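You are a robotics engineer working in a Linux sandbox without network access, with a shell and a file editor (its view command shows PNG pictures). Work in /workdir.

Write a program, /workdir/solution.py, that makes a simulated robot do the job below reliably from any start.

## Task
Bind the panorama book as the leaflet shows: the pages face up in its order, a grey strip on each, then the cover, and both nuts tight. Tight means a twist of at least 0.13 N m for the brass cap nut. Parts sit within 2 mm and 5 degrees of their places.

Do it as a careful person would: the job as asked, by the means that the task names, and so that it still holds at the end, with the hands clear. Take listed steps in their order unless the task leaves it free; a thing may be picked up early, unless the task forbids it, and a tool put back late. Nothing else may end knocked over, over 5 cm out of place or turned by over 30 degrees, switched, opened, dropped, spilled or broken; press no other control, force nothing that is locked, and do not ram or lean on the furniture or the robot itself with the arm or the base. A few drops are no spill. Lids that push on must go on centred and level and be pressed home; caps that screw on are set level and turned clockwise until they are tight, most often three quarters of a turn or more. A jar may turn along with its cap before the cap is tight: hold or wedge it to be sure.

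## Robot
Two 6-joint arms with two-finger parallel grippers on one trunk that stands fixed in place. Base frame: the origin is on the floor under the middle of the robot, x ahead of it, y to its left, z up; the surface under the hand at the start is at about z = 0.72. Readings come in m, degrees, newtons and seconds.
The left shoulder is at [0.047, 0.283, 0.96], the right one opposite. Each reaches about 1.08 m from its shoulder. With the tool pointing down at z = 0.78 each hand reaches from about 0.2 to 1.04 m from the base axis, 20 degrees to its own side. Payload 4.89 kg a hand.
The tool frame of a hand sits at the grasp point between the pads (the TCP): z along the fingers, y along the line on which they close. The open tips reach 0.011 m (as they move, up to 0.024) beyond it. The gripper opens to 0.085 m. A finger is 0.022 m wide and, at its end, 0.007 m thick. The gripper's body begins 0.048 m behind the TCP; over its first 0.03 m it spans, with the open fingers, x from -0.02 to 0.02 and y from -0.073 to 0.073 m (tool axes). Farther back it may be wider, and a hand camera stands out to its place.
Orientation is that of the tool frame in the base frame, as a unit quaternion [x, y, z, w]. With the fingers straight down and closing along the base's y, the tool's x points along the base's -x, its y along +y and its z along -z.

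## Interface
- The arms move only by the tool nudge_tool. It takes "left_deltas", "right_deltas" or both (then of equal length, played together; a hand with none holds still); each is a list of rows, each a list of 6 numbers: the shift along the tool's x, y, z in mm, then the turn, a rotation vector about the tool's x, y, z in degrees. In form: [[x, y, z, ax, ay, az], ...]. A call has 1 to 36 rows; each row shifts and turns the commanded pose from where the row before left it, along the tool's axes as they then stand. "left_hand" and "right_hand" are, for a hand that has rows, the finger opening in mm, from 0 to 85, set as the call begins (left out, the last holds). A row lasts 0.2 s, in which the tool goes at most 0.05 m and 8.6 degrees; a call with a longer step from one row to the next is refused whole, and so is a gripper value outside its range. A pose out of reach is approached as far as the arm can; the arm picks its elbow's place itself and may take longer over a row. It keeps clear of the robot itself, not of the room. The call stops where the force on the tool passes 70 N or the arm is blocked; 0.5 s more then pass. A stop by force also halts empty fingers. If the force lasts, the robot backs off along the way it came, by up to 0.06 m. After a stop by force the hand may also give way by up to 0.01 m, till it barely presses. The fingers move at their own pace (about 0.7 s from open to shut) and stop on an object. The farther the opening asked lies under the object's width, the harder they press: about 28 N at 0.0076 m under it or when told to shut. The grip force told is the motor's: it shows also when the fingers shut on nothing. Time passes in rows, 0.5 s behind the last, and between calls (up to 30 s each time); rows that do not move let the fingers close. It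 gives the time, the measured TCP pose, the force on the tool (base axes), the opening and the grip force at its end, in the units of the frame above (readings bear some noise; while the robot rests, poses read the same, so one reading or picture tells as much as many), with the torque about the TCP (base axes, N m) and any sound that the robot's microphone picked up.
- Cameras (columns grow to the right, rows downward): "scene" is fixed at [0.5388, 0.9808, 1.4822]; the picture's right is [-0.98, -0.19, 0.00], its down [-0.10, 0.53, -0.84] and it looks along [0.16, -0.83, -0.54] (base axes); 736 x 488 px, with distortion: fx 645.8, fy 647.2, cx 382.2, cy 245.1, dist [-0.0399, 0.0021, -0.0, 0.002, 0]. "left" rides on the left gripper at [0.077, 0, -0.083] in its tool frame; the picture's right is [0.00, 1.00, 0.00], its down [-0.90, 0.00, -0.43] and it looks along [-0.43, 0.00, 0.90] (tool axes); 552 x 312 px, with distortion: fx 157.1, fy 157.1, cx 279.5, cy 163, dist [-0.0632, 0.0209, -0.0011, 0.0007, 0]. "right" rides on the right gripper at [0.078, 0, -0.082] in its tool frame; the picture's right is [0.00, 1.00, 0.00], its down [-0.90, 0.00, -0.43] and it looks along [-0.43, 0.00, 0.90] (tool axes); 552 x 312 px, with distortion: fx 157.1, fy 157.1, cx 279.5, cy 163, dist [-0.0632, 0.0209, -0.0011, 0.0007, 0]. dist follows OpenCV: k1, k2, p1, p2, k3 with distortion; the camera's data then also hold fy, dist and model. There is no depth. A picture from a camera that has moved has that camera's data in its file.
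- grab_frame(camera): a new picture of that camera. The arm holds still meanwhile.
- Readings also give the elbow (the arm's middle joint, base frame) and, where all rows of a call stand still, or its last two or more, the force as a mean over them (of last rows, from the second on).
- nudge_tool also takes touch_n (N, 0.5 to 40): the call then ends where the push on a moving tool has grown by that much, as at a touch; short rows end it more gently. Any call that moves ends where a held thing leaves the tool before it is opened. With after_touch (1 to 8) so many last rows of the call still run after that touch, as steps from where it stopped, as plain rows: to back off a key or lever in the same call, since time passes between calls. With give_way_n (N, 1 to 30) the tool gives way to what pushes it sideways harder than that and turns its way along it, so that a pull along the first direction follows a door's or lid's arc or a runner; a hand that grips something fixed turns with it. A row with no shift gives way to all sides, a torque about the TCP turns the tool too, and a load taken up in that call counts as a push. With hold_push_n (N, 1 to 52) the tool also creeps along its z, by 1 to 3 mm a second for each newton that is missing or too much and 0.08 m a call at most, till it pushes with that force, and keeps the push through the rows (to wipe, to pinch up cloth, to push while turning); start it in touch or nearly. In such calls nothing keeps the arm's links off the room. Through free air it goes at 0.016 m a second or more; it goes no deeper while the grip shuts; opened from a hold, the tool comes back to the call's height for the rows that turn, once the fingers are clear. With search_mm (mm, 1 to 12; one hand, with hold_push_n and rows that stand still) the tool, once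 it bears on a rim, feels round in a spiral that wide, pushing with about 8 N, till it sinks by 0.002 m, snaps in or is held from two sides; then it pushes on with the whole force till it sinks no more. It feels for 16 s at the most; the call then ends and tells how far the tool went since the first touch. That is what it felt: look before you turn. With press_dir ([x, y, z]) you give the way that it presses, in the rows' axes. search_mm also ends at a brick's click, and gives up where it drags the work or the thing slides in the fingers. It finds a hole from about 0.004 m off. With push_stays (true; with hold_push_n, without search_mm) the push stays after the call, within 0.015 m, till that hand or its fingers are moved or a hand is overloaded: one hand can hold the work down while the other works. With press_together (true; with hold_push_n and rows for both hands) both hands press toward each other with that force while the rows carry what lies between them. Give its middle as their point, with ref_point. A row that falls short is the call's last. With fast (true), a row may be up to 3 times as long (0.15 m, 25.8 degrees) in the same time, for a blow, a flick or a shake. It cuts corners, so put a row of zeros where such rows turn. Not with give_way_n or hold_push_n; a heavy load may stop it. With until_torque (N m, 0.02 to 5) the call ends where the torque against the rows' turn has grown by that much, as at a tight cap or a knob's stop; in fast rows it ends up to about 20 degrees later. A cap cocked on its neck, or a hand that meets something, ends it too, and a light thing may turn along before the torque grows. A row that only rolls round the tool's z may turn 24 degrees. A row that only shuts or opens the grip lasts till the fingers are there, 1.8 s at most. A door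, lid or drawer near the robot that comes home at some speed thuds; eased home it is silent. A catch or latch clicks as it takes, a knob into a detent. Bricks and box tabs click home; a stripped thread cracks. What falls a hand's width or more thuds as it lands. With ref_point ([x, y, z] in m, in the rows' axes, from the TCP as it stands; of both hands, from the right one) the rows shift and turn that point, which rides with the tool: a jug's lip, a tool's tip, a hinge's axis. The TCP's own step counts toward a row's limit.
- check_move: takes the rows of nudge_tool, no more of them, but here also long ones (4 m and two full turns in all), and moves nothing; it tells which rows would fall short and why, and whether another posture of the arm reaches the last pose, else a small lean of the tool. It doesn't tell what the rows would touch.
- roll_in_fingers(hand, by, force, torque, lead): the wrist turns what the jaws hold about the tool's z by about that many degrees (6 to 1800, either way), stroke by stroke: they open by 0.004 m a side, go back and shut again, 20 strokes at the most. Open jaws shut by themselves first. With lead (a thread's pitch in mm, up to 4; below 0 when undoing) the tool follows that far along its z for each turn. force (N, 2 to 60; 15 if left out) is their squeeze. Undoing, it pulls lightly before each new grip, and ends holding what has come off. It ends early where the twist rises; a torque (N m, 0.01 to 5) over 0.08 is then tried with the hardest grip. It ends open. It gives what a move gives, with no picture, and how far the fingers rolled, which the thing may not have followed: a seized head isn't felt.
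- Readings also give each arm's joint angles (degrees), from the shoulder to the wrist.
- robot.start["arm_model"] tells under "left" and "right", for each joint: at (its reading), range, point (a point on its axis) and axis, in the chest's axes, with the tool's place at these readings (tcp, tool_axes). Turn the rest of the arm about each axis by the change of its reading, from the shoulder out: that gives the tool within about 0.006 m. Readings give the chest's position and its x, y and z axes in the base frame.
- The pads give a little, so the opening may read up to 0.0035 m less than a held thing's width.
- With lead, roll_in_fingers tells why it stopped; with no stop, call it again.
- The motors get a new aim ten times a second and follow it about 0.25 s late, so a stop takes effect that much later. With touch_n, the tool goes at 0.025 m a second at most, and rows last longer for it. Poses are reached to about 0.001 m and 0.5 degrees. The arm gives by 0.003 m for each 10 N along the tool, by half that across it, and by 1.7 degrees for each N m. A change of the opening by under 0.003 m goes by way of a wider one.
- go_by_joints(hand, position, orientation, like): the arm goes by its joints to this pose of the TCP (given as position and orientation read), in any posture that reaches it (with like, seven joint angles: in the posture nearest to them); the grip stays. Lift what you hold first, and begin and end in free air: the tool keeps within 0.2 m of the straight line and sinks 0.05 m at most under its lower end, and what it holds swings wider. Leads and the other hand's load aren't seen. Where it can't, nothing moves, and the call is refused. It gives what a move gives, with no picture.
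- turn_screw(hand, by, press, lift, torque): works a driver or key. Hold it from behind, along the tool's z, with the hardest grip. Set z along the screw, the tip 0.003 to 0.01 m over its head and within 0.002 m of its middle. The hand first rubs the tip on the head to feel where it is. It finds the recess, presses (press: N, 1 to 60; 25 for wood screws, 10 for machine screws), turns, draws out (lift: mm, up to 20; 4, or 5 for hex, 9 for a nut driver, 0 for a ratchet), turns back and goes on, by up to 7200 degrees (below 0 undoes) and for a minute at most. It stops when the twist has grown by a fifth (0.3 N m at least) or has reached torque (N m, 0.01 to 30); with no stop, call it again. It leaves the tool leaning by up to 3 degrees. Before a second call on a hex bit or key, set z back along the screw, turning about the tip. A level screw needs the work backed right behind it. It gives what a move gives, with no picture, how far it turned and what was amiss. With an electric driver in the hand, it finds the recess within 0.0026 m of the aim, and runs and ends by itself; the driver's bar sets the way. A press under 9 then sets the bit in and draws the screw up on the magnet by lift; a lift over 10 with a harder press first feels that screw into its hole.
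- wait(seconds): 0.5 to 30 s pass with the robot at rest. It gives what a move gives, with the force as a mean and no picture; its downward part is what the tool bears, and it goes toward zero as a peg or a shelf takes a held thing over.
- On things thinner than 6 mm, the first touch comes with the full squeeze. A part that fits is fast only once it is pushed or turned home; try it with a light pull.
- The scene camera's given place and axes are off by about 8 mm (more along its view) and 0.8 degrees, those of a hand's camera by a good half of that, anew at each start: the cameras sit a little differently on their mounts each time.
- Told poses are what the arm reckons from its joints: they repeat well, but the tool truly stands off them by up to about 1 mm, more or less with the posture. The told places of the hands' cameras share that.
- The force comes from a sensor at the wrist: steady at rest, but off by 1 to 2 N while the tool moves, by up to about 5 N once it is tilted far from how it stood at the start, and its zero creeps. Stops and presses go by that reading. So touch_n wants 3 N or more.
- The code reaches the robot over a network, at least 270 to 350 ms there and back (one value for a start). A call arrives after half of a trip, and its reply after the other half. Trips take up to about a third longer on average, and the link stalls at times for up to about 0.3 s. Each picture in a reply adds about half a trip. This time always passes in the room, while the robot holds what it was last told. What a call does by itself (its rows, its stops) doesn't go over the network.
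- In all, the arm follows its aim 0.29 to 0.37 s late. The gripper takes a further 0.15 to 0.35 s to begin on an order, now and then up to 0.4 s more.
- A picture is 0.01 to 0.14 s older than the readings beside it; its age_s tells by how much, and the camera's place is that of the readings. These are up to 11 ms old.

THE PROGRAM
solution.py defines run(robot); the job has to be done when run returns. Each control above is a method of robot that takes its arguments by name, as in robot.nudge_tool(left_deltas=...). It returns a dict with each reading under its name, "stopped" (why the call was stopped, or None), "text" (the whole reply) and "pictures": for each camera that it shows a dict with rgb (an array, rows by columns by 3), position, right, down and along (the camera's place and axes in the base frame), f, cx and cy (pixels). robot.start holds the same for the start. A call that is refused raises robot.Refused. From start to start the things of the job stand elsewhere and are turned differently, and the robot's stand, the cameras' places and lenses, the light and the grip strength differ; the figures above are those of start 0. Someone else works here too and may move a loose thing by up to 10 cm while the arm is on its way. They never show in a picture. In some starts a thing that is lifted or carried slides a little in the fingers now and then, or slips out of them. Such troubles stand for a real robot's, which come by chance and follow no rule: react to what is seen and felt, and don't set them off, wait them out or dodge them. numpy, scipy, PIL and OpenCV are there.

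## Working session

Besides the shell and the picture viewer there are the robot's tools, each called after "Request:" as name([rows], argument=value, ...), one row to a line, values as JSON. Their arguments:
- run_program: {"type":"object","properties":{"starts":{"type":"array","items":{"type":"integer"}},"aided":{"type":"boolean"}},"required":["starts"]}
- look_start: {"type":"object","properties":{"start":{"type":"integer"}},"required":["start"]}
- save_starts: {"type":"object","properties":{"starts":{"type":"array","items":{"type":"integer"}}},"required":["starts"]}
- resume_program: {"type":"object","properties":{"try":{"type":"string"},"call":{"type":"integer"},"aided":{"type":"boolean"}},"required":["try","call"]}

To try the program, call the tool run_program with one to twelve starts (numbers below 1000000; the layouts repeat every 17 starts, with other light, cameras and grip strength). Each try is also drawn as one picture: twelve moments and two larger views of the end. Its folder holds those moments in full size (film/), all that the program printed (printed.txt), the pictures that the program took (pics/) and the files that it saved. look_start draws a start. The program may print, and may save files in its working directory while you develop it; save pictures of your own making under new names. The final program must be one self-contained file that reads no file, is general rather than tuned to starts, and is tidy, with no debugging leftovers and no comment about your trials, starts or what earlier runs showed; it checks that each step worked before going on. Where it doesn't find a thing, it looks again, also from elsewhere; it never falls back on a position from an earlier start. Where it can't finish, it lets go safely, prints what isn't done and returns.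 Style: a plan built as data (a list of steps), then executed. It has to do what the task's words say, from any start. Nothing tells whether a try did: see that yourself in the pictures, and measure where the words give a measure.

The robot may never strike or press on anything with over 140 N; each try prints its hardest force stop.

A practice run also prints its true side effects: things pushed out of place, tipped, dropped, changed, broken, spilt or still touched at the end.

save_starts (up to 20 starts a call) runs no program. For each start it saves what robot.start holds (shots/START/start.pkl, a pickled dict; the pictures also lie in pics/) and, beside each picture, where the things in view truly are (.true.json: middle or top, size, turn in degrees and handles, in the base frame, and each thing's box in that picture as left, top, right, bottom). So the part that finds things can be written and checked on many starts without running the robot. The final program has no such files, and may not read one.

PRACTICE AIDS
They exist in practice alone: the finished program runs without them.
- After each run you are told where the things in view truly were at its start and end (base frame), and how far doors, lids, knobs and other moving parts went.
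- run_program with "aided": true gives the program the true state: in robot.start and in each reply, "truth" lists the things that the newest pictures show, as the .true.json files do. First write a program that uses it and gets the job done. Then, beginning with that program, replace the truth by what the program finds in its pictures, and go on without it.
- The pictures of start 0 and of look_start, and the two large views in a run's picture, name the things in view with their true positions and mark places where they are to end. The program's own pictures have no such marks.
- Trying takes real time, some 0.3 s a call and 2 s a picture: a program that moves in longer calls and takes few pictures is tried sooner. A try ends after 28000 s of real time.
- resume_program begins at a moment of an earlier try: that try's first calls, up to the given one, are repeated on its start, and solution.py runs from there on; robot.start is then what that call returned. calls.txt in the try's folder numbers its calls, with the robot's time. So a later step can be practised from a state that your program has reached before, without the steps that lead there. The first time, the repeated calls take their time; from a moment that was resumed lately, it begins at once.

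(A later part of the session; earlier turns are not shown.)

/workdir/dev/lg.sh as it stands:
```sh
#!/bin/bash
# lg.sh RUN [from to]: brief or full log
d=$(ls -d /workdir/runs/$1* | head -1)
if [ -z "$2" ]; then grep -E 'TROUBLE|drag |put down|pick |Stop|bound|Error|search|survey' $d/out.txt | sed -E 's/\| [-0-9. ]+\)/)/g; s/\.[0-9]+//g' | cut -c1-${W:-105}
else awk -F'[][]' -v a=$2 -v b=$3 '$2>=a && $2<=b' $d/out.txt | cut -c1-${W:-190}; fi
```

```bash
cd /workdir; sed -n 260,520p src/50_job.py
```

```text
                    if direct or not best:
                        best = Move(cost + bias + RELAY * (not direct), arm, thing, grasp.tool, grasp)
            if not best or best.cost > DRAG:
                moves += [replace(move, cost=move.cost + bias + self.retries(move.tool)) for move in self.drags(arm, thing, relief)]
            moves += [best] if best else []
        return moves

    def drags(self, arm, thing, relief):
        """The shortest way, if there is one, to slide a part to where the fingers get round it."""
        shape = thing.shape
        flat = levelled(thing.pose, apply(thing.pose, shape.corners)[:, 2].min())
        if thing.kind == "nut" or abs(thing.pose[2, 0]) > 0.25:
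            return []
        for length, angle in itertools.product((20, 35, 50, 70, 95, 120, 145), sorted(range(-180, 180, 15), key=lambda a: abs(abs(a) - 90))):
            shift = length * (flat @ turn("z", angle))[:3, 0]
            end = shifted(flat, shift)
            way = [shifted(flat, shift * share) for share in np.linspace(5 / length, 1, length // 5)]
            takes = [end @ pose((2.5 * pitch, 0, 25)) @ turn("y", pitch) @ FINGERS_DOWN for pitch in (0, -14, 14)]
            if (relief.room(way, shape.sole, 0).min() > -2.5 and relief.room(end, finger_zone(thing.kind), 2) > -2.5
                    and self.scene.inside_table(apply(end, shape.sole)[None]).mean() > 15
                    and any(other.posture(take)[0] > 15 for other in self.arms for take in takes)):
                for lean, x, y, flip in itertools.product(np.radians(range(0, 41, 8)), (0, -15, 15, -30, 30), (0, -3, 3, -5, 5), (0, 180)):
                    point = apply(thing.pose, (x, y, shape.top))
                    tool = (tool_pose(point + UP * 11 * np.sin(lean), heading(flat) + flip, lean * np.cross(arm.outward(point), UP)[:2])
                            @ pose((0, 0, -tip_reach(0))))
                    tools = [shifted(tool, shift * share) for share in np.linspace(0, 1, 8)]
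                    if arm.reaches(tools[0], 6) and arm.reaches(tools[-1], 6) and relief.room(tools, gripper_points(0), 2).min() > 0.5:
                        return [Move(DRAG + length / 50 + lean, arm, thing, tool, shift=shift)]
        return []

    def drag(self, move):
        """Sets the shut fingers on a part and slides it along."""
        arm, thing = move.arm, move.thing
        print("drag", thing.kind, arm.side, fmt(thing.pose), move.shift.round(), fmt(inverse(thing.pose) @ move.tool @ FINGERS_DOWN))  # DEV
        self.failures.append(move.tool)
        self.travel(arm, arm.drawn_in(shifted(move.tool, UP * 25)), 0)
        self.home_in(arm, shifted(move.tool, UP * 12), 1.0)
        touched = arm.feel(shifted(arm.aim, -UP * 20), slow=14)
        print("  touch", touched, fmt(inverse(move.tool) @ arm.measured()))  # DEV
        if touched:
            arm.bear_down(6, shifted(arm.aim, move.shift))
            print("  dragged", fmt(inverse(move.tool) @ arm.measured()), arm.force.round(1), arm.reading["stopped"])  # DEV
            thing.pose = shifted(thing.pose, move.shift)
        arm.lift(25)
        self.forget_closeups()
        self.inspect(arm, thing)

    def forget_closeups(self):
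        for thing in self.scene.things:
            thing.closeups = ()

    def home_in(self, arm, target, tolerance=0.45):
        """Brings the tool, or the holes of the part that it holds, right over their places."""
        for slack in (0.0, 0.0, 0.1, 0.2, 0.35, 0.5, np.inf):
            view = arm.look()
            hold, points = np.eye(4), [(0, 0, tip_reach(arm.opening))]
            if arm.load:
                self.see_load(arm, view)
                hold, points = arm.load.hold, hole_places(arm.load.kind)
            errors = apply(view.tool @ hold, points) - apply(target, points)
            print("    home", errors.round(1).tolist())  # DEV
            if max(np.linalg.norm(errors[:, :2], axis=1).max(), np.abs(errors[:, 2]).max() - 0.8) < tolerance + slack:
                return
            correction = untwist(inverse(view.tool) @ target @ inverse(hold))
            arm.move(arm.aim @ twist(correction * np.r_[np.where(np.abs(correction[:3]) < 2, 0.7, 1), 0.8, 0.8, 0.8]))

    def pick(self, arm, grasp):
        self.close_on(arm, grasp, self.approach(arm, grasp))
        self.lift_off(arm, grasp.thing)

    def approach(self, arm, grasp):
        """Brings the open fingers over a part, with a last look on the way. Returns the pose to close them in."""
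        thing = grasp.thing
        print("pick", thing.kind, arm.side, fmt(thing.pose), "%.2f" % thing.score, "cost %.1f w %.0f/%.0f" % (grasp.cost, grasp.width, grasp.opening), grasp.lands, fmt(inverse(grasp.hold) @ FINGERS_DOWN))  # DEV
        self.forget_closeups()
        self.travel(arm, arm.drawn_in(grasp.tool @ pose((0, 0, -25))), grasp.opening)
        views = self.scene.masked([arm.look()], thing)
        place = fit_edges(thing.shape, thing.pose, views, thing.shape.play * SLIDING)
        shown, score = rate(Thing(thing.kind, place), views)
        print("  last look", fmt(inverse(thing.pose) @ place), "%.2f %.2f" % (shown, score))  # DEV
        if distance(place, thing.pose) > 3 or (shown > 0.4 and score < 0.5 * min(thing.score, 1)):
            raise Trouble(f"the {thing.kind} part has moved")
        tool = place @ inverse(thing.pose) @ grasp.tool
        self.failures.append(tool)
        if grasp.opening - grasp.width < 5 or grasp.width == STRIP:
            self.home_in(arm, tool @ pose((0, 0, -18)), 0.5)
        else:
            arm.move(tool @ pose((0, 0, -18)))
        return tool

    def close_on(self, arm, grasp, tool):
        """Lowers the open fingers and closes them; where their tips meet something, they keep in touch with it."""
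        growth = tip_reach(grasp.width) - tip_reach(grasp.opening)
        goal = arm.aim @ pose((0, 0, 18))
        if arm.feel(goal @ pose((0, 0, (growth + 4) * grasp.lands)), slow=11):
            print("  touch", fmt(inverse(tool) @ arm.measured()), "growth %.1f" % growth)  # DEV
            arm.press()
            print("  press", fmt(inverse(tool) @ arm.measured()), arm.force.round(1))  # DEV
            if growth - (inverse(tool) @ arm.measured())[2, 3] > (2.5 if grasp.lands else 4):
                raise Trouble("the fingers came down on something")
            arm.press(grasp.width - SQUEEZE)
        else:
            arm.move(goal @ pose((0, 0, 1.5 * grasp.lands)))
            print("  no touch", fmt(inverse(tool) @ arm.measured()), "growth %.1f" % growth)  # DEV
            arm.grip(grasp.width - SQUEEZE)
        hold = shifted(grasp.hold, (inverse(arm.measured()) @ tool)[:3, 3] * (1, 0, 1))
        print("  grip %.1f" % arm.opening, arm.grip_force, fmt(inverse(tool) @ arm.measured()), arm.force.round(1))  # DEV
        arm.load = Load(grasp.thing.kind, grasp.width, hold, hold)
        if not arm.holds:
            arm.load = None
            arm.grip(grasp.opening)
            raise Trouble(f"the fingers missed the {grasp.thing.kind} part")

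    def lift_off(self, arm, thing):
        self.scene.things.remove(thing)
        arm.lift(25, step=6.0)
        if arm.load.width > STRIP:
            self.see_load(arm, arm.look())
        self.failures.pop()

    def helper(self, arm):
        return self.arms[arm is self.arms[0]]

    def braces(self, arm):
        """The poses in which this arm's shut fingers can hold the book down, the most central and upright first."""
        book, side, relief = self.scene.fixed["book"].pose, np.sign(arm.base[1]), self.relief()
        top = max(page.pose[2, 3] for page in self.scene.stack if page.kind in PAGE_ORDER) + PAGE
        tools = []
        for aside, lean, forward, yaw in lattice((0, 15, 30, 45), (10, 20, 30, 38), (0, 15), (-90, 90, 0, 180)):
            point = np.r_[apply(book, (aside * side * np.sign(book[1, 0]), -4, 0))[:2], top + 11 * np.sin(np.radians(lean))]
            tools.append(tool_pose(point, yaw, np.radians((-side * lean, -forward))) @ pose((0, 0, -tip_reach(0))))
        rooms = relief.room([shifted(tool, UP * 5) for tool in tools], gripper_points(0), 3)
        return np.array([tool for tool, room in zip(tools, rooms) if room > 0 and arm.reaches(shifted(tool, UP * 30), 6) and arm.reaches(tool, 6)])

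    def unwedge(self, move):
        """Draws a strip out of the bound page that it sticks in, or part of the way, while the other hand holds the book down."""
        arm, helper, strip, free = move.arm, self.helper(move.arm), move.thing, False
        tool = self.approach(arm, move.grasp)
        unloaded = arm.force, arm.torque
        self.close_on(arm, move.grasp, tool)
        try:
            arm.grip(0)
            self.hold_book(helper, move.brace)
            free = self.draw(arm, unit(move.shift), *unloaded)
        finally:
            strip.pose = arm.measured() @ arm.load.hold
            if not free:
                arm.load = None
                arm.follow(arm.path(arm.measured(), step=3.0), lag=30)
                arm.grip(move.grasp.opening)
                arm.lift(25)
        helper.lift(25)
        self.park(helper)
        if free:
            self.lift_off(arm, strip)
            self.put_down(arm, self.arms)
            self.measure_book()
        else:
            self.inspect(arm, strip)

    def hold_book(self, arm, brace):
        above = shifted(brace, UP * 25)
        print("  brace", fmt(brace), fmt(inverse(self.scene.fixed["book"].pose) @ brace @ pose((0, 0, 24))), clearances([brace], self.helper(arm).aim).round())  # DEV
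        arm.move(arm.drawn_in(shifted(above, (0, 150 * np.sign(arm.base[1]), 60))), above, opening=0)
        if not arm.feel(shifted(brace, -UP * 8), slow=16):
            raise Trouble("the helping hand did not meet the book")
        arm.bear_down(HOLD_DOWN, *[arm.aim] * 4, push_stays=True)

    def draw(self, arm, way, force_zero, torque_zero):
        """Keeps up as hard a pull, along the held strip and across it, as the grip can bear. Tells whether it came free."""
        axes = levelled(arm.aim, 0)[:3, :2].T
        ways = np.where(axes @ way < 0, -1, 1)[:, None] * axes
        wanted = np.minimum(ways @ way * (60, 45), (min(0.68 * arm.grip_force, 24), 35))
        bearable, turned, trail = 0.013 * arm.grip_force, 0.0, [arm.measured()]
        print("  draw", way, wanted.round(1), force_zero, torque_zero)  # DEV
        while len(trail) < 15 or (distance(trail[-1], trail[-15]) > 1.5 and distance(trail[-1], trail[0]) < 120):
            pull, torque = ways @ (force_zero - arm.force), arm.torque - torque_zero
            if len(trail) > 3 and np.linalg.norm(pull) < 4.5:
                return True
            lack = np.minimum(wanted - pull, (10, 25 * (bearable - abs(torque))))
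            yielding = np.clip(turned + 8 * torque, -12, 12) - turned
            turned += yielding
            target = pose(arm.aim[:3, 3] + GIVE * lack @ ways, turn("z", yielding)[:3, :3] @ arm.aim[:3, :3])
            ways = apply(turn("z", yielding), ways)
            stop = arm.follow(arm.path(target, step=2.0) + [target] * 30, lag=30)
            trail.append(arm.measured())
            if len(trail) < 14 or len(trail) % 5 == 0: print("   ", len(trail), (ways @ (force_zero - arm.force)).round(1), "%.2f %.1f" % (arm.torque - torque_zero, turned), (trail[-1] - trail[0])[:3, 3].round(1), "%.1f" % arm.opening, arm.reading[self.helper(arm).side + "_wrist_force"], stop)  # DEV
            if stop or not arm.holds:
                break
        return False

    def see_load(self, arm, view):
        """Measures how the part lies in the fingers."""
        load = arm.load
        if not arm.holds:
            raise Trouble(f"the {load.kind} part is not in the fingers")
        start = view.tool @ load.anchor
        play = load.shape.play > 0
        place = fit_edges(load.shape, start, [view], HELD_PLAY * play, (2.5, 2))
        slid = settle(Thing(load.kind, start), [view], SLID_PLAY * play).pose
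        slid = fit_edges(load.shape, slid, [view], SLID_PLAY * play)
        met = [edges_met(load.shape, p, view) for p in (place, slid)]  # DEV
        print("    held", fmt(inverse(start) @ place), fmt(inverse(start) @ slid), "met %.0f %.0f" % tuple(met), "%.2f" % rate(Thing(load.kind, place), [view])[1])  # DEV
        if load.kind == "nut":
            place = slid
        elif edges_met(load.shape, slid, view) > edges_met(load.shape, place, view) + 3:
            place, load.anchor = slid, inverse(view.tool) @ slid
        load.hold = inverse(view.tool) @ place

    def free_places(self, kind):
        """Level poses in which a part can lie by itself, each with a cost."""
        yaws = range(0, 360, 30)
        places = [(3.0, pose((x, y, TABLE)) @ turn("z", yaw)) for x, y, yaw in lattice(range(620, 921, 15), range(-390, 391, 15), yaws)]
        for rest, flip in itertools.product(self.scene.of_kind(*RESTS), (0, 180)):
            places += [(2.0, rest.pose @ pose((x, y, BOARD)) @ turn("z", flip + 90)) for x, y in lattice(range(-30, 31, 10), range(-40, 41, 20))]
            if kind != "nut":
                places += [(0.0, rest.pose @ pose((0, y, RAIL)) @ turn("z", flip)) for y in range(-75, 76, 10)]
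        poses = np.array([place for _, place in places])
        points = np.vstack([SHAPES[kind].sole, finger_zone(kind)])
        free = (self.relief().room(poses, points, 5) > -0.5) & (np.abs(poses[:, 1, 3]) < 400)
        return [places[k] for k in np.flatnonzero(free)
                if self.scene.inside_table(apply(poses[k], SHAPES[kind].corners)[None]).min() > 8]

    def put_down(self, arm, takers):
        """Lays the held part where it is easy to take again for one of these arms."""
        load, relief = arm.load, self.relief()
        roll = np.degrees(np.arctan2(load.hold[2, 1], -load.hold[2, 2]))
        tilt = turn("x", np.clip(roll, -25, 25) - roll)
        points = np.vstack([apply(load.hold, load.shape.corners), gripper_points(load.width + 10, load.width)])
        for _, place in sorted(self.free_places(load.kind), key=lambda pair: pair[0] + distance(pair[1], arm.aim) / 100):
            tool = shifted(place @ tilt, UP * -apply(tilt, load.shape.corners)[:, 2].min()) @ inverse(load.hold)
            raised = max(0.0, -relief.room(tool, points, 2))
            if (raised < 6 and arm.reaches(shifted(tool, UP * 20), 6) and arm.reaches(tool, 6)
                    and any(taker.posture(tool_pose(place[:3, 3] + UP * 25, 0))[0] > 25 for taker in takers)):
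                break
        else:
            raise Trouble(f"there is no room to lay the {load.kind} part down")
        print("put down", load.kind, fmt(place), "roll %.0f raised %.1f" % (roll, raised))  # DEV
        self.travel(arm, shifted(tool, UP * (raised + 15)))
        if load.width > STRIP:
            self.see_load(arm, arm.look())
        if arm.feel(shifted(arm.aim, -UP * 14.5), slow=10):
            arm.lift(1.5)
        self.let_go(arm, place)

    def let_go(self, arm, place):
        """Opens the fingers and lifts them off a part that is to come to lie in this pose."""
        thing = Thing(arm.load.kind, place, 0.7)
        self.scene.things.append(thing)
        width, arm.load = arm.load.width, None
        arm.grip(width + 9)
        arm.lift(30)
        return thing

    def recover(self):
        """Frees the hands after a mishap, and looks for a part that has fallen."""
        for arm in self.arms:
            if arm.aim[2, 3] < TABLE + 130:
                arm.follow(arm.path(arm.drawn_in(shifted(arm.aim, UP * 30)), step=6.0))
            if arm.holds:
                self.put_down(arm, self.arms)
```

```bash
cd /workdir; sed -n 520,760p src/50_job.py
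```

```text
                self.put_down(arm, self.arms)
            elif arm.load:
                thing = Thing(arm.load.kind, levelled(arm.aim @ arm.load.hold, TABLE))
                thing.pose = shifted(thing.pose, -UP * self.relief().room(thing.pose, thing.shape.sole, 0))
                arm.load = None
                self.scene.things.append(thing)
                self.inspect(arm, thing)


# ----------------------------------------------------------------------------------- binding

HOVER = POST + 3
NUT_WIDTH = 2 * NUT_RADIUS
STROKE = 320.0
SEATED_TORQUE, HOME_TORQUE, PROOF_TORQUE = 0.08, 0.22, 0.15


def hole_places(kind):
    if kind == "nut":
        return np.zeros((1, 3))
    return lattice((-HOLE_X, HOLE_X), [0 if kind == "strip" else HOLE_Y], [0])


def seats(book, kind, height):
    """The poses in which a flat part fits on the posts, with its underside this far over the back cover."""
    if kind == "strip":
        return [book @ pose((0, HOLE_Y, height)) @ turn("z", flip) for flip in (0, 180)]
    return [book @ pose((0, 0, height))]


class Binder(Handler):
    """The steps of the plan."""

    def __init__(self, robot):
        super().__init__(robot)
        self.nuts = {}

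    def way_in(self, arm, load, relief):
        """For a part held like this: its pose over the posts, and how far it can be lowered from there."""
        ways = []
        for seat in seats(self.books[arm.side], load.kind, HOVER) if arm.side in self.books else ():
            tool = seat @ inverse(load.hold)
            if tool[2, 2] < -0.6 and abs(tool[2, 1]) < 0.2 and arm.reaches(tool, 6):
                drop = min(relief.room(tool, gripper_points(load.width + 9, load.width), 2), HOVER - self.scene.level) - 0.7
                if drop > max(8, HOVER - self.scene.level - 12) and arm.reaches(shifted(tool, -UP * drop), 6):
                    ways.append((-arm.posture(tool)[0], len(ways), seat, drop))
        return min(ways)[2:] if ways else None

    def thread(self, part):
        if any(self.bind(thing) for thing in self.scene.of_kind(part) if thing.score > 0.6):
            return
        arm = self.fetch(part, [arm for arm in self.arms if arm.side in self.books], self.way_in)
        seat = self.lower_on_posts(arm)
        thing = self.let_go(arm, seat)
        for _ in range(2):
            thing.closeups = self.look_from(arm, self.viewpoints(arm, thing.centre, yaw_and_lean(arm.aim)[0] + 90 * bool(thing.closeups)))
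            seen = measure(Thing(part, seat), thing.closeups, 0)
            thing.pose, thing.score = seen.pose, seen.score
            if thing.score > 0.45 and self.bind(thing):
                self.scene.search_wedged(thing.closeups)
                return
        self.scene.review(thing, thing.closeups)
        raise Trouble(f"the {part} part does not lie on the posts")

    def lower_on_posts(self, arm):
        for _ in range(4):
            way = self.way_in(arm, arm.load, self.relief())
            if not way:
                break
            hover, drop = way
            self.travel(arm, arm.drawn_in(shifted(hover, UP * 6) @ inverse(arm.load.hold)))
            self.home_in(arm, hover)
            touched = arm.feel(shifted(arm.aim, -UP * 8), slow=9)
            view = arm.look()
            self.see_load(arm, view)
            holes = hole_places(arm.load.kind)
            sunk = apply(view.tool @ arm.load.hold, holes) - apply(hover, holes)
            print("  down", touched, sunk.round(1).tolist(), arm.force.round(1))  # DEV
            if sunk[:, 2].max() < -5.5 and np.abs(sunk[:, :2]).max() < 2.5:
                touched = arm.feel(shifted(arm.aim, -UP * max(1.0, drop + sunk[:, 2].mean())), slow=10)
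                print("  seated", touched, "%.1f" % drop, fmt(inverse(hover) @ arm.measured() @ arm.load.hold), arm.force.round(1))  # DEV
                return shifted(hover, UP * (self.scene.level - HOVER))
            arm.lift(6 - sunk[:, 2].min(), step=3.0)
        self.put_down(arm, self.arms)
        self.measure_book()
        raise Trouble("the holes did not take the posts")

    def bind(self, thing):
        """Counts a part as bound if close views show it lying in its place on the posts."""
        holes = hole_places(thing.kind)
        for arm in self.arms:
            if arm.side in self.books and thing.seen_by(arm.camera):
                for seat in seats(self.books[arm.side], thing.kind, self.scene.level):
                    errors = np.abs(apply(thing.pose, holes) - apply(seat, holes)).max(0)
                    if errors[0] < 20: print("  seat", errors.round(1), "%.2f" % thing.score)  # DEV
                    if np.all(errors < (3.5, 3.5, 6)):
                        self.scene.things.remove(thing)
                        self.scene.stack.append(Thing(thing.kind, seat))
                        return True
        return False

    def over_post(self, arm, post, height):
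        """The tool upright over a post, with its tips this far over the back cover and the wrist wound back."""
        tool = tool_pose(apply(self.books[arm.side], hole_places("cover")[post] + UP * (height + tip_reach(NUT_WIDTH))), 0)
        return tool @ turn("z", arm.posture(tool)[1] - STROKE / 2)

    def turners(self, post):
        """The arms that have reach and room to turn a nut on a post, the best first."""
        arms, relief = [], self.relief()
        for arm in (arm for arm in self.arms if arm.side in self.books):
            tools = [self.over_post(arm, post, HOVER + 3) @ turn("z", angle) for angle in range(0, 360, 10)]
            if arm.reaches(self.over_post(arm, post, self.scene.level), 4) and relief.room(tools, gripper_points(NUT_WIDTH + 9), 2).min() > 0:
                arms.append((-arm.posture(tools[0])[0], len(arms), arm))
        if not arms:
            raise Trouble("the post is out of reach")
        return [arm for *_, arm in sorted(arms)]

    def screw(self, post):
        if post not in self.nuts:
            self.start_nut(post)
        for _ in range(9):
            arm = self.take_nut(post, NUT_WIDTH - SQUEEZE)
            if arm.roll(STROKE, 23, hold_push_n=3, until_torque=SEATED_TORQUE):
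                break
            print("  stroke", (arm.measured() - self.over_post(arm, post, self.scene.level))[:3, 3].round(1), arm.force.round(1), arm.torque)  # DEV
        self.leave_nut(arm)

    def start_nut(self, post):
        """Sets a nut level on a post and gives it its first turn under a light push."""
        turners = self.turners(post)
        arm = self.fetch("nut", turners, lambda arm, load, relief: arm in turners and slope(load.hold) < 1.5)
        seat = (pose(apply(self.books[arm.side], hole_places("cover")[post] + UP * self.scene.level))
                @ turn("z", heading(self.over_post(arm, post, 0) @ arm.load.hold)))
        hover = shifted(seat, UP * (HOVER - self.scene.level))
        self.travel(arm, arm.drawn_in(shifted(hover, UP * 6) @ inverse(arm.load.hold)))
        self.home_in(arm, hover)
        if distance(arm.load.hold, arm.load.anchor) > 2.2:
            raise Trouble("the nut has slid in the fingers")
        if not arm.feel(shifted(arm.aim, -UP * 9), slow=10):
            raise Trouble("the nut did not meet the post")
        print("  nut touch", (arm.measured() @ arm.load.hold - hover)[:3, 3].round(1), arm.force.round(1))  # DEV
        axis = pose((arm.aim @ arm.load.hold)[:3, 3])
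        binds = arm.follow([axis @ turn("z", -angle) @ inverse(axis) @ arm.aim for angle in np.linspace(0, 300, 37)],
                           hold_push_n=4, until_torque=0.1)
        arm.aim = arm.measured()
        print("  nut start", binds, (arm.measured() @ arm.load.hold - hover)[:3, 3].round(1), arm.force.round(1))  # DEV
        if binds:
            arm.roll(arm.posture(arm.aim)[1] - STROKE / 2 - 6, 8)
            raise Trouble("the nut binds on the post")
        arm.load = None
        self.nuts[post] = Thing("nut", seat)
        self.scene.stack.append(self.nuts[post])

    def take_nut(self, post, opening):
        """Takes a new grip on the nut on a post, with the wrist wound back. Returns the arm."""
        arm = min(self.turners(post), key=lambda arm: distance(arm.aim, self.nuts[post].pose) > 100)
        tool = self.over_post(arm, post, self.scene.level + 5)
        if distance(arm.aim, tool) > 12:
            self.travel(arm, arm.drawn_in(shifted(tool, UP * 22)), NUT_WIDTH + 9)
            self.home_in(arm, shifted(tool, UP * 18), 1.0)
            if arm.feel(shifted(arm.aim, -UP * 18), slow=12):
                raise Trouble("the fingers came down on the nut")
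        else:
            arm.grip(NUT_WIDTH + 9)
            arm.roll(arm.posture(arm.aim)[1] - STROKE / 2, 23)
            arm.aim = arm.measured()
            arm.move(tool)
        arm.grip(opening)
        if abs(arm.opening - NUT_WIDTH) > 2:
            nut = self.nuts.pop(post)
            self.scene.stack.remove(nut)
            arm.load = Load("nut", NUT_WIDTH, inverse(tool) @ nut.pose, np.eye(4))
            self.inspect(arm, self.let_go(arm, nut.pose))
            raise Trouble("the nut has come off the post")
        return arm

    def tighten(self, post):
        """Turns a nut home with the hardest grip, then checks with a new grip that it bears enough twist."""
        for _ in range(2):
            stop = self.take_nut(post, 0).roll(70, 4, until_torque=HOME_TORQUE)
            print("  home", stop)  # DEV
            if stop:
                break
        arm = self.take_nut(post, 0)
        stop = arm.roll(60, 2.5, until_torque=PROOF_TORQUE)
        print("  proof %.0f" % arm.posture(arm.measured())[1], arm.grip_force, arm.torque, stop)  # DEV
        self.leave_nut(arm)
        if "torque" not in (stop or ""):
            raise Trouble("the nut does not get tight")

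    def leave_nut(self, arm):
        arm.grip(NUT_WIDTH + 9)
        arm.lift(25)

    def withdraw(self):
        for arm in self.arms:
            self.park(arm)


ATTEMPTS = 10


def attempt(job, step):
    """Tries a step till it works. Returns the last trouble if it never does."""
    action, last = getattr(job, step["do"]), None
    for _ in range(ATTEMPTS):
        try:
            if last:
                job.recover()
            return action(**{name: value for name, value in step.items() if name != "do"})
        except (Trouble, job.robot.Refused) as trouble:
            print("TROUBLE", trouble)  # DEV
            last = trouble
    return last


def execute(job, steps):
    for index, step in enumerate(steps):
        checkpoint(job, step)  # DEV
        trouble = attempt(job, step)
        if trouble:
            attempt(job, {"do": "recover"})
            attempt(job, {"do": "withdraw"})
            print(f"Stopped: {trouble}. Not done:", "; ".join(" ".join(map(str, left.values())) for left in steps[index:]))
            return
    print("The book is bound.")


def run(robot):
    execute(Binder(robot), PLAN)
```

```bash
cd /workdir/dev; ls ../runs | grep 027; for s in 51 50; do echo == $s; ./lg.sh 027_start$s; done
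```

```text
027_start36
027_start39
027_start44
027_start45
027_start47
027_start48
027_start49
027_start50
027_start51
027_start57
027_start58
027_start59
== 51
[0] == step survey
[34] survey [('cov', 666, -354, 1), ('red', 666, -19, 0), ('pur', 724, 275, 0), ('gre', 912, 136, 0), ('y
[55] pick red right (667 -18 736 ) 0 cost 0 w 56/66 True (10 1 19 )
[80] pick strip right (680 -68 736 ) 0 cost 0 w 16/26 False (-0 0 22 )
[111] pick yellow right (769 -318 736 ) 0 cost 0 w 56/66 False (-0 -0 18 )
[137] pick strip left (588 81 720 ) 0 cost 0 w 16/26 True (25 0 24 )
[164] pick green left (911 135 730 ) 0 cost 2 w 56/66 True (-37 1 20 )
[189] pick strip left (826 -77 752 ) 0 cost 4 w 16/26 True (61 2 24 )
[272] TROUBLE the right arm stopped: fell short
[274] put down strip (679 -52 737 ) roll -5 raised 2
[276] TROUBLE the left arm stopped: stopped in row 9 (left hand): the held thing left the tool; the comma
[286] pick strip right (836 -90 752 ) 0 cost 2 w 16/26 True (-48 -0 25 )
[288] TROUBLE the strip part has moved
[301] pick strip right (836 -90 752 ) 0 cost 2 w 16/26 True (-48 0 25 )
[303] TROUBLE the strip part has moved
[308] pick strip right (835 -92 761 ) 0 cost 2 w 16/26 False (-45 0 22 )
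[338] TROUBLE the strip part does not lie on the posts
[377] survey [('blu', 905, -305, 0), ('cov', 666, -354, 1), ('pur', 724, 275, 0), ('str', 666, 56, 0), ('
[377] TROUBLE found no strip part that can be taken
[411] survey [('blu', 905, -305, 0), ('cov', 666, -354, 1), ('pur', 724, 275, 0), ('str', 666, 56, 0), ('
[411] TROUBLE found no strip part that can be taken
[445] survey [('blu', 905, -305, 0), ('cov', 666, -354, 1), ('pur', 724, 275, 0), ('str', 666, 56, 0), ('
[445] TROUBLE found no strip part that can be taken
[479] survey [('blu', 905, -305, 0), ('cov', 666, -354, 1), ('pur', 724, 275, 0), ('str', 666, 56, 0), ('
[479] TROUBLE found no strip part that can be taken
[513] survey [('blu', 905, -305, 0), ('cov', 666, -354, 1), ('pur', 724, 275, 0), ('str', 666, 56, 0), ('
[513] TROUBLE found no strip part that can be taken
[514] Stopped: found no strip part that can be taken. Not done: thread strip; thread blue; thread strip; 
== 50
[0] == step survey
[34] survey [('cov', 930, -155, 1), ('pur', 719, 70, 0), ('red', 902, 320, 0), ('gre', 750, 286, 0), ('ye
[56] pick red left (901 319 736 ) 0 cost 0 w 56/66 True (-2 -0 19 )
[65] TROUBLE the left arm stopped: stopped in row 22 (left hand): the held thing left the tool; the comma
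[70] pick red left (854 29 765 ) 0 cost 15 w 41/51 True (0 5 7 )
[77] TROUBLE the fingers missed the red part
[87] pick purple left (718 70 736 ) 0 cost 0 w 56/66 False (-0 -0 18 )
[95] put down purple (698 74 737 ) roll 0 raised 0
[104] pick red left (852 31 763 ) 0 cost 13 w 34/44 True (15 -0 1 )
[111] TROUBLE the fingers missed the red part
[116] pick red left (854 33 765 ) 0 cost 15 w 41/51 True (-9 5 7 )
[123] TROUBLE the fingers missed the red part
[128] pick red left (853 33 764 ) 0 cost 14 w 42/52 True (-19 5 7 )
[135] TROUBLE the fingers missed the red part
[140] pick red left (856 32 762 ) 0 cost 20 w 38/44 True (33 6 7 )
[145] TROUBLE the fingers came down on something
[150] pick red left (854 31 765 ) 0 cost 16 w 41/47 True (-34 5 6 )
[157] TROUBLE the fingers missed the red part
[167] pick red right (855 34 766 ) 0 cost 16 w 38/48 True (24 5 6 )
[174] TROUBLE the fingers missed the red part
[180] pick red left (857 33 767 ) 0 cost 19 w 35/41 True (-43 4 5 )
[187] TROUBLE the fingers missed the red part
[196] drag strip left (951 54 720 ) [-34.   8.   0.] (-0 1 29 )
[211] pick strip left (929 60 720 ) 0 cost 5 w 16/22 True (20 2 25 )
[218] TROUBLE the fingers missed the strip part
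[220] Stopped: the fingers missed the strip part. Not done: thread red; thread strip; thread yellow; thre
```

```bash
cd /workdir/dev; ./lg.sh 027_start51 185 340 | grep -v -E '^\[[0-9]+\] +(home|held|[0-9]+ \[)' | cut -c1-200; python3 rl.py truth 027_start51 188 270 285 300 310 330 338
```

```text
[185]   seat [0.3 0.1 0.1] 0.83
[185]    wedged? red 0.39 0.88 0.00 [ 734. -115.  743.] False
[185]    wedged? red 0.29 0.30 0.45 [825. -77. 743.] False
[185]    wedged? yellow 0.43 0.47 0.45 [827. -79. 748.] True
[185]    wedged? yellow 0.32 0.53 0.00 [ 735. -114.  748.] False
[185]    wedged? green 0.41 0.61 0.45 [827. -78. 754.] True
[185]    wedged? green 0.34 0.56 0.00 [ 734. -117.  754.] False
[185] == step thread strip
[185]   moves [('str', -77, 'l', 'g', 4.2), ('str', -77, 'r', 'g', 4.2)]
[189]    wedged? red 0.37 0.78 0.00 [ 735. -115.  743.] False
[189]    wedged? red 0.16 0.29 0.45 [822. -73. 743.] False
[189]    wedged? yellow 0.42 0.37 0.45 [824. -75. 748.] True
[189]    wedged? yellow 0.37 0.60 0.00 [ 735. -120.  748.] False
[189]    wedged? green 0.41 0.60 0.43 [826. -78. 754.] True
[189]    wedged? green 0.40 0.48 0.00 [ 736. -123.  754.] False
[189] inspect l strip [827. -78. 754.] -> [([826.2, -77.9, 754.4], 0, 0.6)]
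[189]   moves [('str', -77, 'l', 'g', 3.2), ('str', -77, 'r', 'g', 4.2)]
[189] pick strip left (826.2 -77.9 752.6 | 0.0 0.0 132.9) 0.60 cost 4.2 w 16/26 True (61.5 2.0 24.5 | 24.9 7.7 177.4)
[191]   last look (0.3 -0.0 0.0 | 0.0 0.0 -0.0) 1.00 0.57
[194]   no touch (-0.6 0.1 1.2 | 0.2 -0.1 -0.2) growth 0.5
[195]   grip 16.0 12.2 (-0.6 0.3 0.8 | 0.1 -0.1 -0.1) [0.4 0.3 0.6]
[196]   brace (836.9 -94.7 782.8 | -105.4 -105.4 -36.3) (30.0 -4.0 24.0 | 0.0 -142.0 0.0) [26.]
[199]   draw [-0.53 -0.85  0.  ] [ 8. 35.] [1.2 0.5 0.6] -0.03
[272] TROUBLE the right arm stopped: fell short
[274] put down strip (679.3 -52.9 737.0 | 0.0 0.0 -1.3) roll -5 raised 2.7
[276] TROUBLE the left arm stopped: stopped in row 9 (left hand): the held thing left the tool; the commanded pose is now the measured one
[281]    wedged? red 0.36 0.69 0.00 [ 734. -116.  743.] False
[281]    wedged? red 0.28 0.34 0.42 [842. -95. 743.] False
[281]    wedged? red 0.15 0.41 0.75 [837. -22. 743.] False
[281]    wedged? yellow 0.38 0.34 0.43 [835. -90. 748.] False
[281]    wedged? yellow 0.19 0.33 0.00 [ 731. -121.  748.] False
[281]    wedged? green 0.38 0.51 0.40 [835. -92. 754.] False
[281]    wedged? green 0.21 0.23 0.00 [ 729. -124.  754.] False
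[281] inspect l strip [ 790. -115.  758.] -> []
[281]   moves [('str', -97, 'r', 'g', 1.7), ('str', -97, 'l', 'g', 7.1)]
[286]    wedged? red 0.32 0.52 0.00 [ 744. -105.  743.] False
[286]    wedged? yellow 0.38 0.53 0.00 [ 746. -107.  748.] False
[286]    wedged? green 0.38 0.45 0.00 [ 752. -105.  754.] False
[286]    wedged? green 0.12 0.36 0.40 [837. -90. 754.] True
[286] inspect r strip [836. -97. 754.] -> [([836.9, -90.0, 754.4], 0, 0.36)]
[286]   moves [('str', -90, 'r', 'g', 1.1), ('str', -90, 'l', 'g', 8.3)]
[286] pick strip right (836.9 -90.0 752.6 | 0.0 0.0 145.7) 0.36 cost 2.1 w 16/26 True (-48.3 -0.0 25.1 | 0.0 -8.0 0.0)
[288]   last look (-0.4 -1.2 0.0 | 0.0 0.0 -0.0) 1.00 0.01
[288] TROUBLE the strip part has moved
[289]   moves [('str', -90, 'r', 'g', 2.1), ('str', -90, 'l', 'g', 8.3)]
[293]    wedged? red 0.33 0.48 0.00 [ 740. -111.  743.] False
[293]    wedged? yellow 0.39 0.50 0.00 [ 746. -108.  748.] False
[293]    wedged? yellow 0.12 0.18 0.42 [839. -91. 748.] True
[293]    wedged? green 0.39 0.44 0.00 [ 752. -105.  754.] False
[293] inspect r strip [837. -90. 754.] -> []
[293]   moves [('str', -105, 'r', 'g', 1.4), ('str', -105, 'l', 'g', 1.6), ('str', 55, 'l', 'g', 2.2), ('str', 55, 'r', 'g', 2.3)]
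[297]    wedged? red 0.40 0.40 0.38 [847. -88. 743.] True
[297]    wedged? red 0.31 0.34 0.00 [ 733. -116.  743.] False
[297]    wedged? yellow 0.40 0.46 0.40 [844. -89. 748.] False
[297]    wedged? yellow 0.14 0.25 0.00 [ 735. -120.  748.] False
[297]    wedged? green 0.40 0.50 0.40 [838. -89. 754.] True
[297]    wedged? green 0.15 0.26 0.00 [ 727. -118.  754.] False
[297] inspect r strip [ 751. -105.  755.] -> [([734.4, -115.1, 737.6], 0, 0.82)]
[297]   moves [('str', -88, 'r', 'g', 2.1), ('str', -88, 'l', 'g', 9.9)]
[301]    wedged? red 0.34 0.52 0.00 [ 743. -106.  743.] False
[301]    wedged? yellow 0.39 0.50 0.00 [ 746. -107.  748.] False
[301]    wedged? yellow 0.14 0.21 0.42 [838. -90. 748.] False
[301]    wedged? green 0.39 0.40 0.00 [ 751. -104.  754.] False
[301]    wedged? green 0.13 0.37 0.42 [837. -90. 754.] True
[301] inspect r strip [838. -89. 754.] -> [([836.6, -90.1, 754.4], 0, 0.37)]
[301]   moves [('str', -90, 'r', 'g', 1.1), ('str', -90, 'l', 'g', 8.3)]
[301] pick strip right (836.6 -90.1 752.6 | 0.0 0.0 144.9) 0.37 cost 2.1 w 16/26 True (-48.3 0.0 25.1 | -0.0 -8.0 0.0)
[303]   last look (-1.0 0.6 0.0 | 0.0 0.0 -1.1) 1.00 0.05
[303] TROUBLE the strip part has moved
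[304]   moves [('str', -90, 'r', 'g', 2.1), ('str', -90, 'l', 'g', 8.3)]
[308]    wedged? red 0.33 0.53 0.00 [ 741. -109.  743.] False
[308]    wedged? yellow 0.38 0.50 0.00 [ 747. -105.  748.] False
[308]    wedged? green 0.39 0.43 0.00 [ 751. -105.  754.] False
[308] inspect r strip [837. -90. 754.] -> [([834.9, -92.5, 762.8], 11, 0.56)]
[308]   moves [('str', -92, 'r', 'g', 1.6), ('str', -92, 'l', 'g', 3.3)]
[308] pick strip right (835.3 -92.4 761.1 | -11.9 -8.9 141.6) 0.56 cost 2.1 w 16/26 False (-45.0 0.0 22.8 | -0.0 -0.0 -0.0)
[310]   last look (-0.0 -0.6 -0.0 | -0.0 0.0 -0.2) 1.00 0.47
[313]   no touch (-0.1 0.5 -0.1 | -0.1 0.0 -0.3) growth 0.5
[314]   grip 16.4 11.7 (-0.3 0.5 -0.4 | -0.1 0.3 0.1) [ 1.7 -1.2  0. ]
[326]   down False [[0.2, 0.4, -7.1], [0.3, 0.4, -7.1]] [-0.5  0.3  0.3]
[327]   seated False 22.9 (0.1 0.9 -22.7 | 0.2 0.0 -0.1) [-0.4  1.1 -0.7]
[338]    wedged? red 0.32 0.39 0.00 [ 737. -117.  743.] False
[338]    wedged? red 0.20 0.18 0.10 [918. -10. 743.] True
[338]    wedged? yellow 0.32 0.32 0.00 [ 741. -118.  748.] False
[338]    wedged? yellow 0.20 0.22 0.38 [883. -50. 748.] False
[338]    wedged? green 0.32 0.25 0.00 [ 744. -120.  754.] False
[338]    wedged? green 0.19 0.23 0.38 [882. -49. 754.] True
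[338] TROUBLE the strip part does not lie on the posts
[339]   moves [('str', -48, 'r', 'g', 14.8)]
187 [('red', 840, -50, 744, -90, 0), ('strip', 666, 55, 728, -18, 12), ('yello', 839, -50, 749, -90, 0), ('strip', 827, -78, 755, 133, 0), ('green', 840, -51, 755, -90, 0), ('strip', 859, -51, 745, -90, 0), ('blue', 903, -306, 733, 75, 20), ('strip', 860, -51, 750, 90, 0), ('purpl', 724, 275, 732, -174, 20), ('strip', 733, -116, 739, -124, 0), ('cover', 665, -355, 737, 79, 6), ('nut', 920, -115, 726, -41, 0), ('nut', 898, -4, 726, 76, 0), ('book', 840, -50, 757, -90, 0)]
191 [('red', 840, -50, 744, -90, 0), ('strip', 666, 55, 728, -18, 12), ('yello', 839, -50, 749, -90, 0), ('strip', 827, -78, 755, 133, 0), ('green', 840, -51, 755, -90, 0), ('strip', 859, -51, 745, -90, 0), ('blue', 903, -306, 733, 75, 20), ('strip', 860, -51, 750, 90, 0), ('purpl', 724, 275, 732, -174, 20), ('strip', 733, -116, 739, -124, 0), ('cover', 665, -355, 737, 79, 6), ('nut', 920, -115, 726, -41, 0), ('nut', 898, -4, 726, 76, 0), ('book', 840, -50, 757, -90, 0)]
284 [('red', 840, -51, 744, -90, 0), ('strip', 666, 55, 728, -18, 12), ('yello', 840, -51, 749, -90, 0), ('strip', 834, -93, 764, 142, 16), ('green', 841, -50, 771, -92, 16), ('strip', 859, -51, 745, -90, 0), ('blue', 903, -306, 733, 75, 20), ('strip', 860, -51, 750, 90, 0), ('purpl', 724, 275, 732, -174, 20), ('strip', 733, -116, 739, -124, 0), ('cover', 665, -355, 737, 79, 6), ('nut', 920, -115, 726, -41, 0), ('nut', 898, -4, 726, 76, 0), ('book', 840, -51, 757, -90, 0)]
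299 [('red', 840, -51, 744, -90, 0), ('strip', 666, 55, 728, -18, 12), ('yello', 840, -51, 749, -90, 0), ('strip', 834, -93, 764, 142, 16), ('green', 841, -50, 771, -92, 16), ('strip', 859, -51, 745, -90, 0), ('blue', 903, -306, 733, 75, 20), ('strip', 860, -51, 750, 90, 0), ('purpl', 724, 275, 732, -174, 20), ('strip', 733, -116, 739, -124, 0), ('cover', 665, -355, 737, 79, 6), ('nut', 920, -115, 726, -41, 0), ('nut', 898, -4, 726, 76, 0), ('book', 840, -51, 757, -90, 0)]
310 [('red', 840, -51, 744, -90, 0), ('strip', 666, 55, 728, -18, 12), ('yello', 840, -51, 749, -90, 0), ('strip', 834, -93, 764, 142, 16), ('green', 841, -50, 771, -92, 16), ('strip', 859, -51, 745, -90, 0), ('blue', 903, -306, 733, 75, 20), ('strip', 860, -51, 750, 90, 0), ('purpl', 724, 275, 732, -174, 20), ('strip', 733, -116, 739, -124, 0), ('cover', 665, -355, 737, 79, 6), ('nut', 920, -115, 726, -41, 0), ('nut', 898, -4, 726, 76, 0), ('book', 840, -51, 757, -90, 0)]
326 [('red', 840, -50, 744, -90, 0), ('strip', 666, 55, 728, -18, 12), ('yello', 839, -50, 749, -90, 0), ('strip', 860, -50, 777, 90, 4), ('green', 899, -29, 781, -145, 5), ('strip', 859, -50, 745, -90, 0), ('blue', 903, -306, 733, 75, 20), ('strip', 860, -50, 750, 90, 0), ('purpl', 724, 275, 732, -174, 20), ('strip', 733, -116, 739, -124, 0), ('cover', 665, -355, 737, 79, 6), ('nut', 920, -115, 726, -41, 0), ('nut', 898, -4, 726, 76, 0), ('book', 840, -50, 757, -90, 0)]
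338 [('red', 840, -50, 744, -90, 0), ('strip', 666, 55, 728, -18, 12), ('yello', 839, -50, 749, -90, 0), ('strip', 860, -50, 758, 90, 18), ('green', 897, -30, 745, -144, 18), ('strip', 859, -50, 745, -90, 0), ('blue', 903, -306, 733, 75, 20), ('strip', 860, -50, 750, 90, 0), ('purpl', 724, 275, 732, -174, 20), ('strip', 733, -116, 739, -124, 0), ('cover', 665, -355, 737, 79, 6), ('nut', 920, -115, 726, -41, 0), ('nut', 898, -4, 726, 76, 0), ('book', 840, -50, 757, -90, 0)]
```

```bash
cd /workdir/dev; ls ../runs/027_start51; python3 rl.py calls 027_start51 255 278 | cut -c1-250
```

```text
calls.txt
ck.pkl
film
film.png
out.txt
pics
printed.txt
rec.pkl
solution.py
255 nudge l 31 [-1.5 -0.6  0.4  0.   0.   0. ] {} t835.9 [782.6 -62.4 776. ] w16.4 g13 [-6.1, 7.0, 0.6] 
256 nudge l 31 [ 0.8  0.2 -0.2  0.   0.   0. ] {} t843.0 [782.6 -62.5 776. ] w16.4 g13 [-3.1, 5.7, 0.5] 
257 nudge l 31 [-0.6 -0.   0.2  0.   0.   0. ] {} t850.2 [782.8 -62.6 776. ] w16.4 g12 [-5.2, 5.3, 0.5] 
258 nudge l 31 [ 0.  -0.2 -0.   0.   0.   0. ] {} t857.4 [783.  -62.7 776. ] w16.4 g13 [-4.3, 5.4, 0.4] 
259 nudge l 31 [-0.3 -0.5  0.   0.   0.   0. ] {} t864.6 [782.8 -63.2 776. ] w16.4 g13 [-3.7, 6.9, 0.2] 
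260 nudge l 31 [-0.1  0.6  0.1  0.   0.   0. ] {} t871.8 [783.1 -63.2 776.1] w16.4 g13 [-4.5, 5.4, 0.0] 
261 nudge l 31 [-0.2 -0.3  0.   0.   0.   0. ] {} t879.0 [783.2 -63.4 776.1] w16.4 g13 [-2.6, 5.6, 0.3] 
262 nudge l 31 [-0.8 -0.2  0.2  0.   0.   0. ] {} t886.1 [783.5 -63.5 776.3] w16.4 g13 [-6.4, 7.3, 0.5] 
263 nudge l 31 [ 1.   0.4 -0.2  0.   0.   0. ] {} t893.3 [783.5 -63.4 776.3] w16.4 g13 [-2.6, 3.3, 0.8] 
264 nudge l 31 [-1.4 -0.3  0.4  0.   0.   0. ] {} t900.5 [783.7 -63.8 776.3] w16.4 g13 [-6.5, 6.5, 0.5] 
265 nudge l 31 [ 0.8  0.7 -0.2  0.   0.   0. ] {} t907.6 [784.  -63.6 776.3] w16.4 g12 [-4.0, 2.8, 1.0] 
266 nudge l 31 [-1.  -0.4  0.3  0.   0.   0. ] {} t914.8 [784.2 -63.8 776.1] w16.4 g13 [-4.8, 4.1, 1.1] 
267 nudge l 31 [-0.4  0.1  0.1  0.   0.   0. ] {} t922.0 [784.4 -63.9 776.2] w16.4 g13 [-4.5, 5.0, 1.1] 
268 nudge l 31 [-0.3 -0.   0.1  0.   0.   0. ] {} t929.2 [784.6 -64.  776.2] w16.4 g13 [-3.9, 4.4, 0.9] 
269 nudge l 31 [-0.7 -0.2  0.2  0.   0.   0. ] {} t936.4 [784.8 -64.2 776.3] w16.4 g13 [-6.9, 7.3, 1.6] 
270 nudge l 31 [ 1.1  0.3 -0.3  0.   0.   0. ] {} t943.5 [785.  -64.2 776.3] w16.4 g12 [-5.8, 5.6, 0.8] 
271 nudge l 31 [ 0.3 -0.1 -0.1  0.   0.   0. ] {} t950.8 [785.2 -64.  776.4] w16.4 g13 [-0.8, 3.5, 0.9] 
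272 nudge r 4 [ 15.7   0.1 -19.5   0.    0.    0. ] {} t952.5 [834.2 -94.2 790.8] w0.0 g16 [3.0, -1.5, 1.3] 
273 nudge r 5 [ 18.5  -0.1 -23.6   0.    0.    0. ] {} t954.5 [834.7 -93.5 820.1] w0.0 g16 [2.4, -2.4, 1.4] 
274 nudge l 5 [ -8.2   2.6 -28.7   0.    0.    0. ] {} t956.5 [785.5 -65.  805.2] w16.4 g12 [0.6, 1.7, -1.1] 
275 nudge r 17 [ -32.5 -504.3 -345.1   24.1  -24.4  -90. ] {} t961.3 [ 498.6 -598.9 1018. ] w0.0 g16 [0.1, 0.5, 0.0] 
276 nudge l 23 [  7.6 -37.5  24.3  22.9  -7.3 144.8] {} t963.9 [773.1 -61.6 805.1] w0.0 g15 [1.3, 0.4, 0.1] stopped in row 9 (left hand): the held thing left the tool; 
277 nudge l 5 [ -3.4   2.9 -29.7   0.    0.    0. ] {} t965.9 [773.1 -62.3 835.3] w0.0 g15 [0.8, 0.5, -0.4] 
278 nudge l 28 [  32.5   -4.6   -3.1   -4.2    3.6 -180. ] {'left_hand': 85.0} t973.5 [724.5 -77.4 836.3] w85.2 g0 [0.8, -0.6, -0.1] 
```

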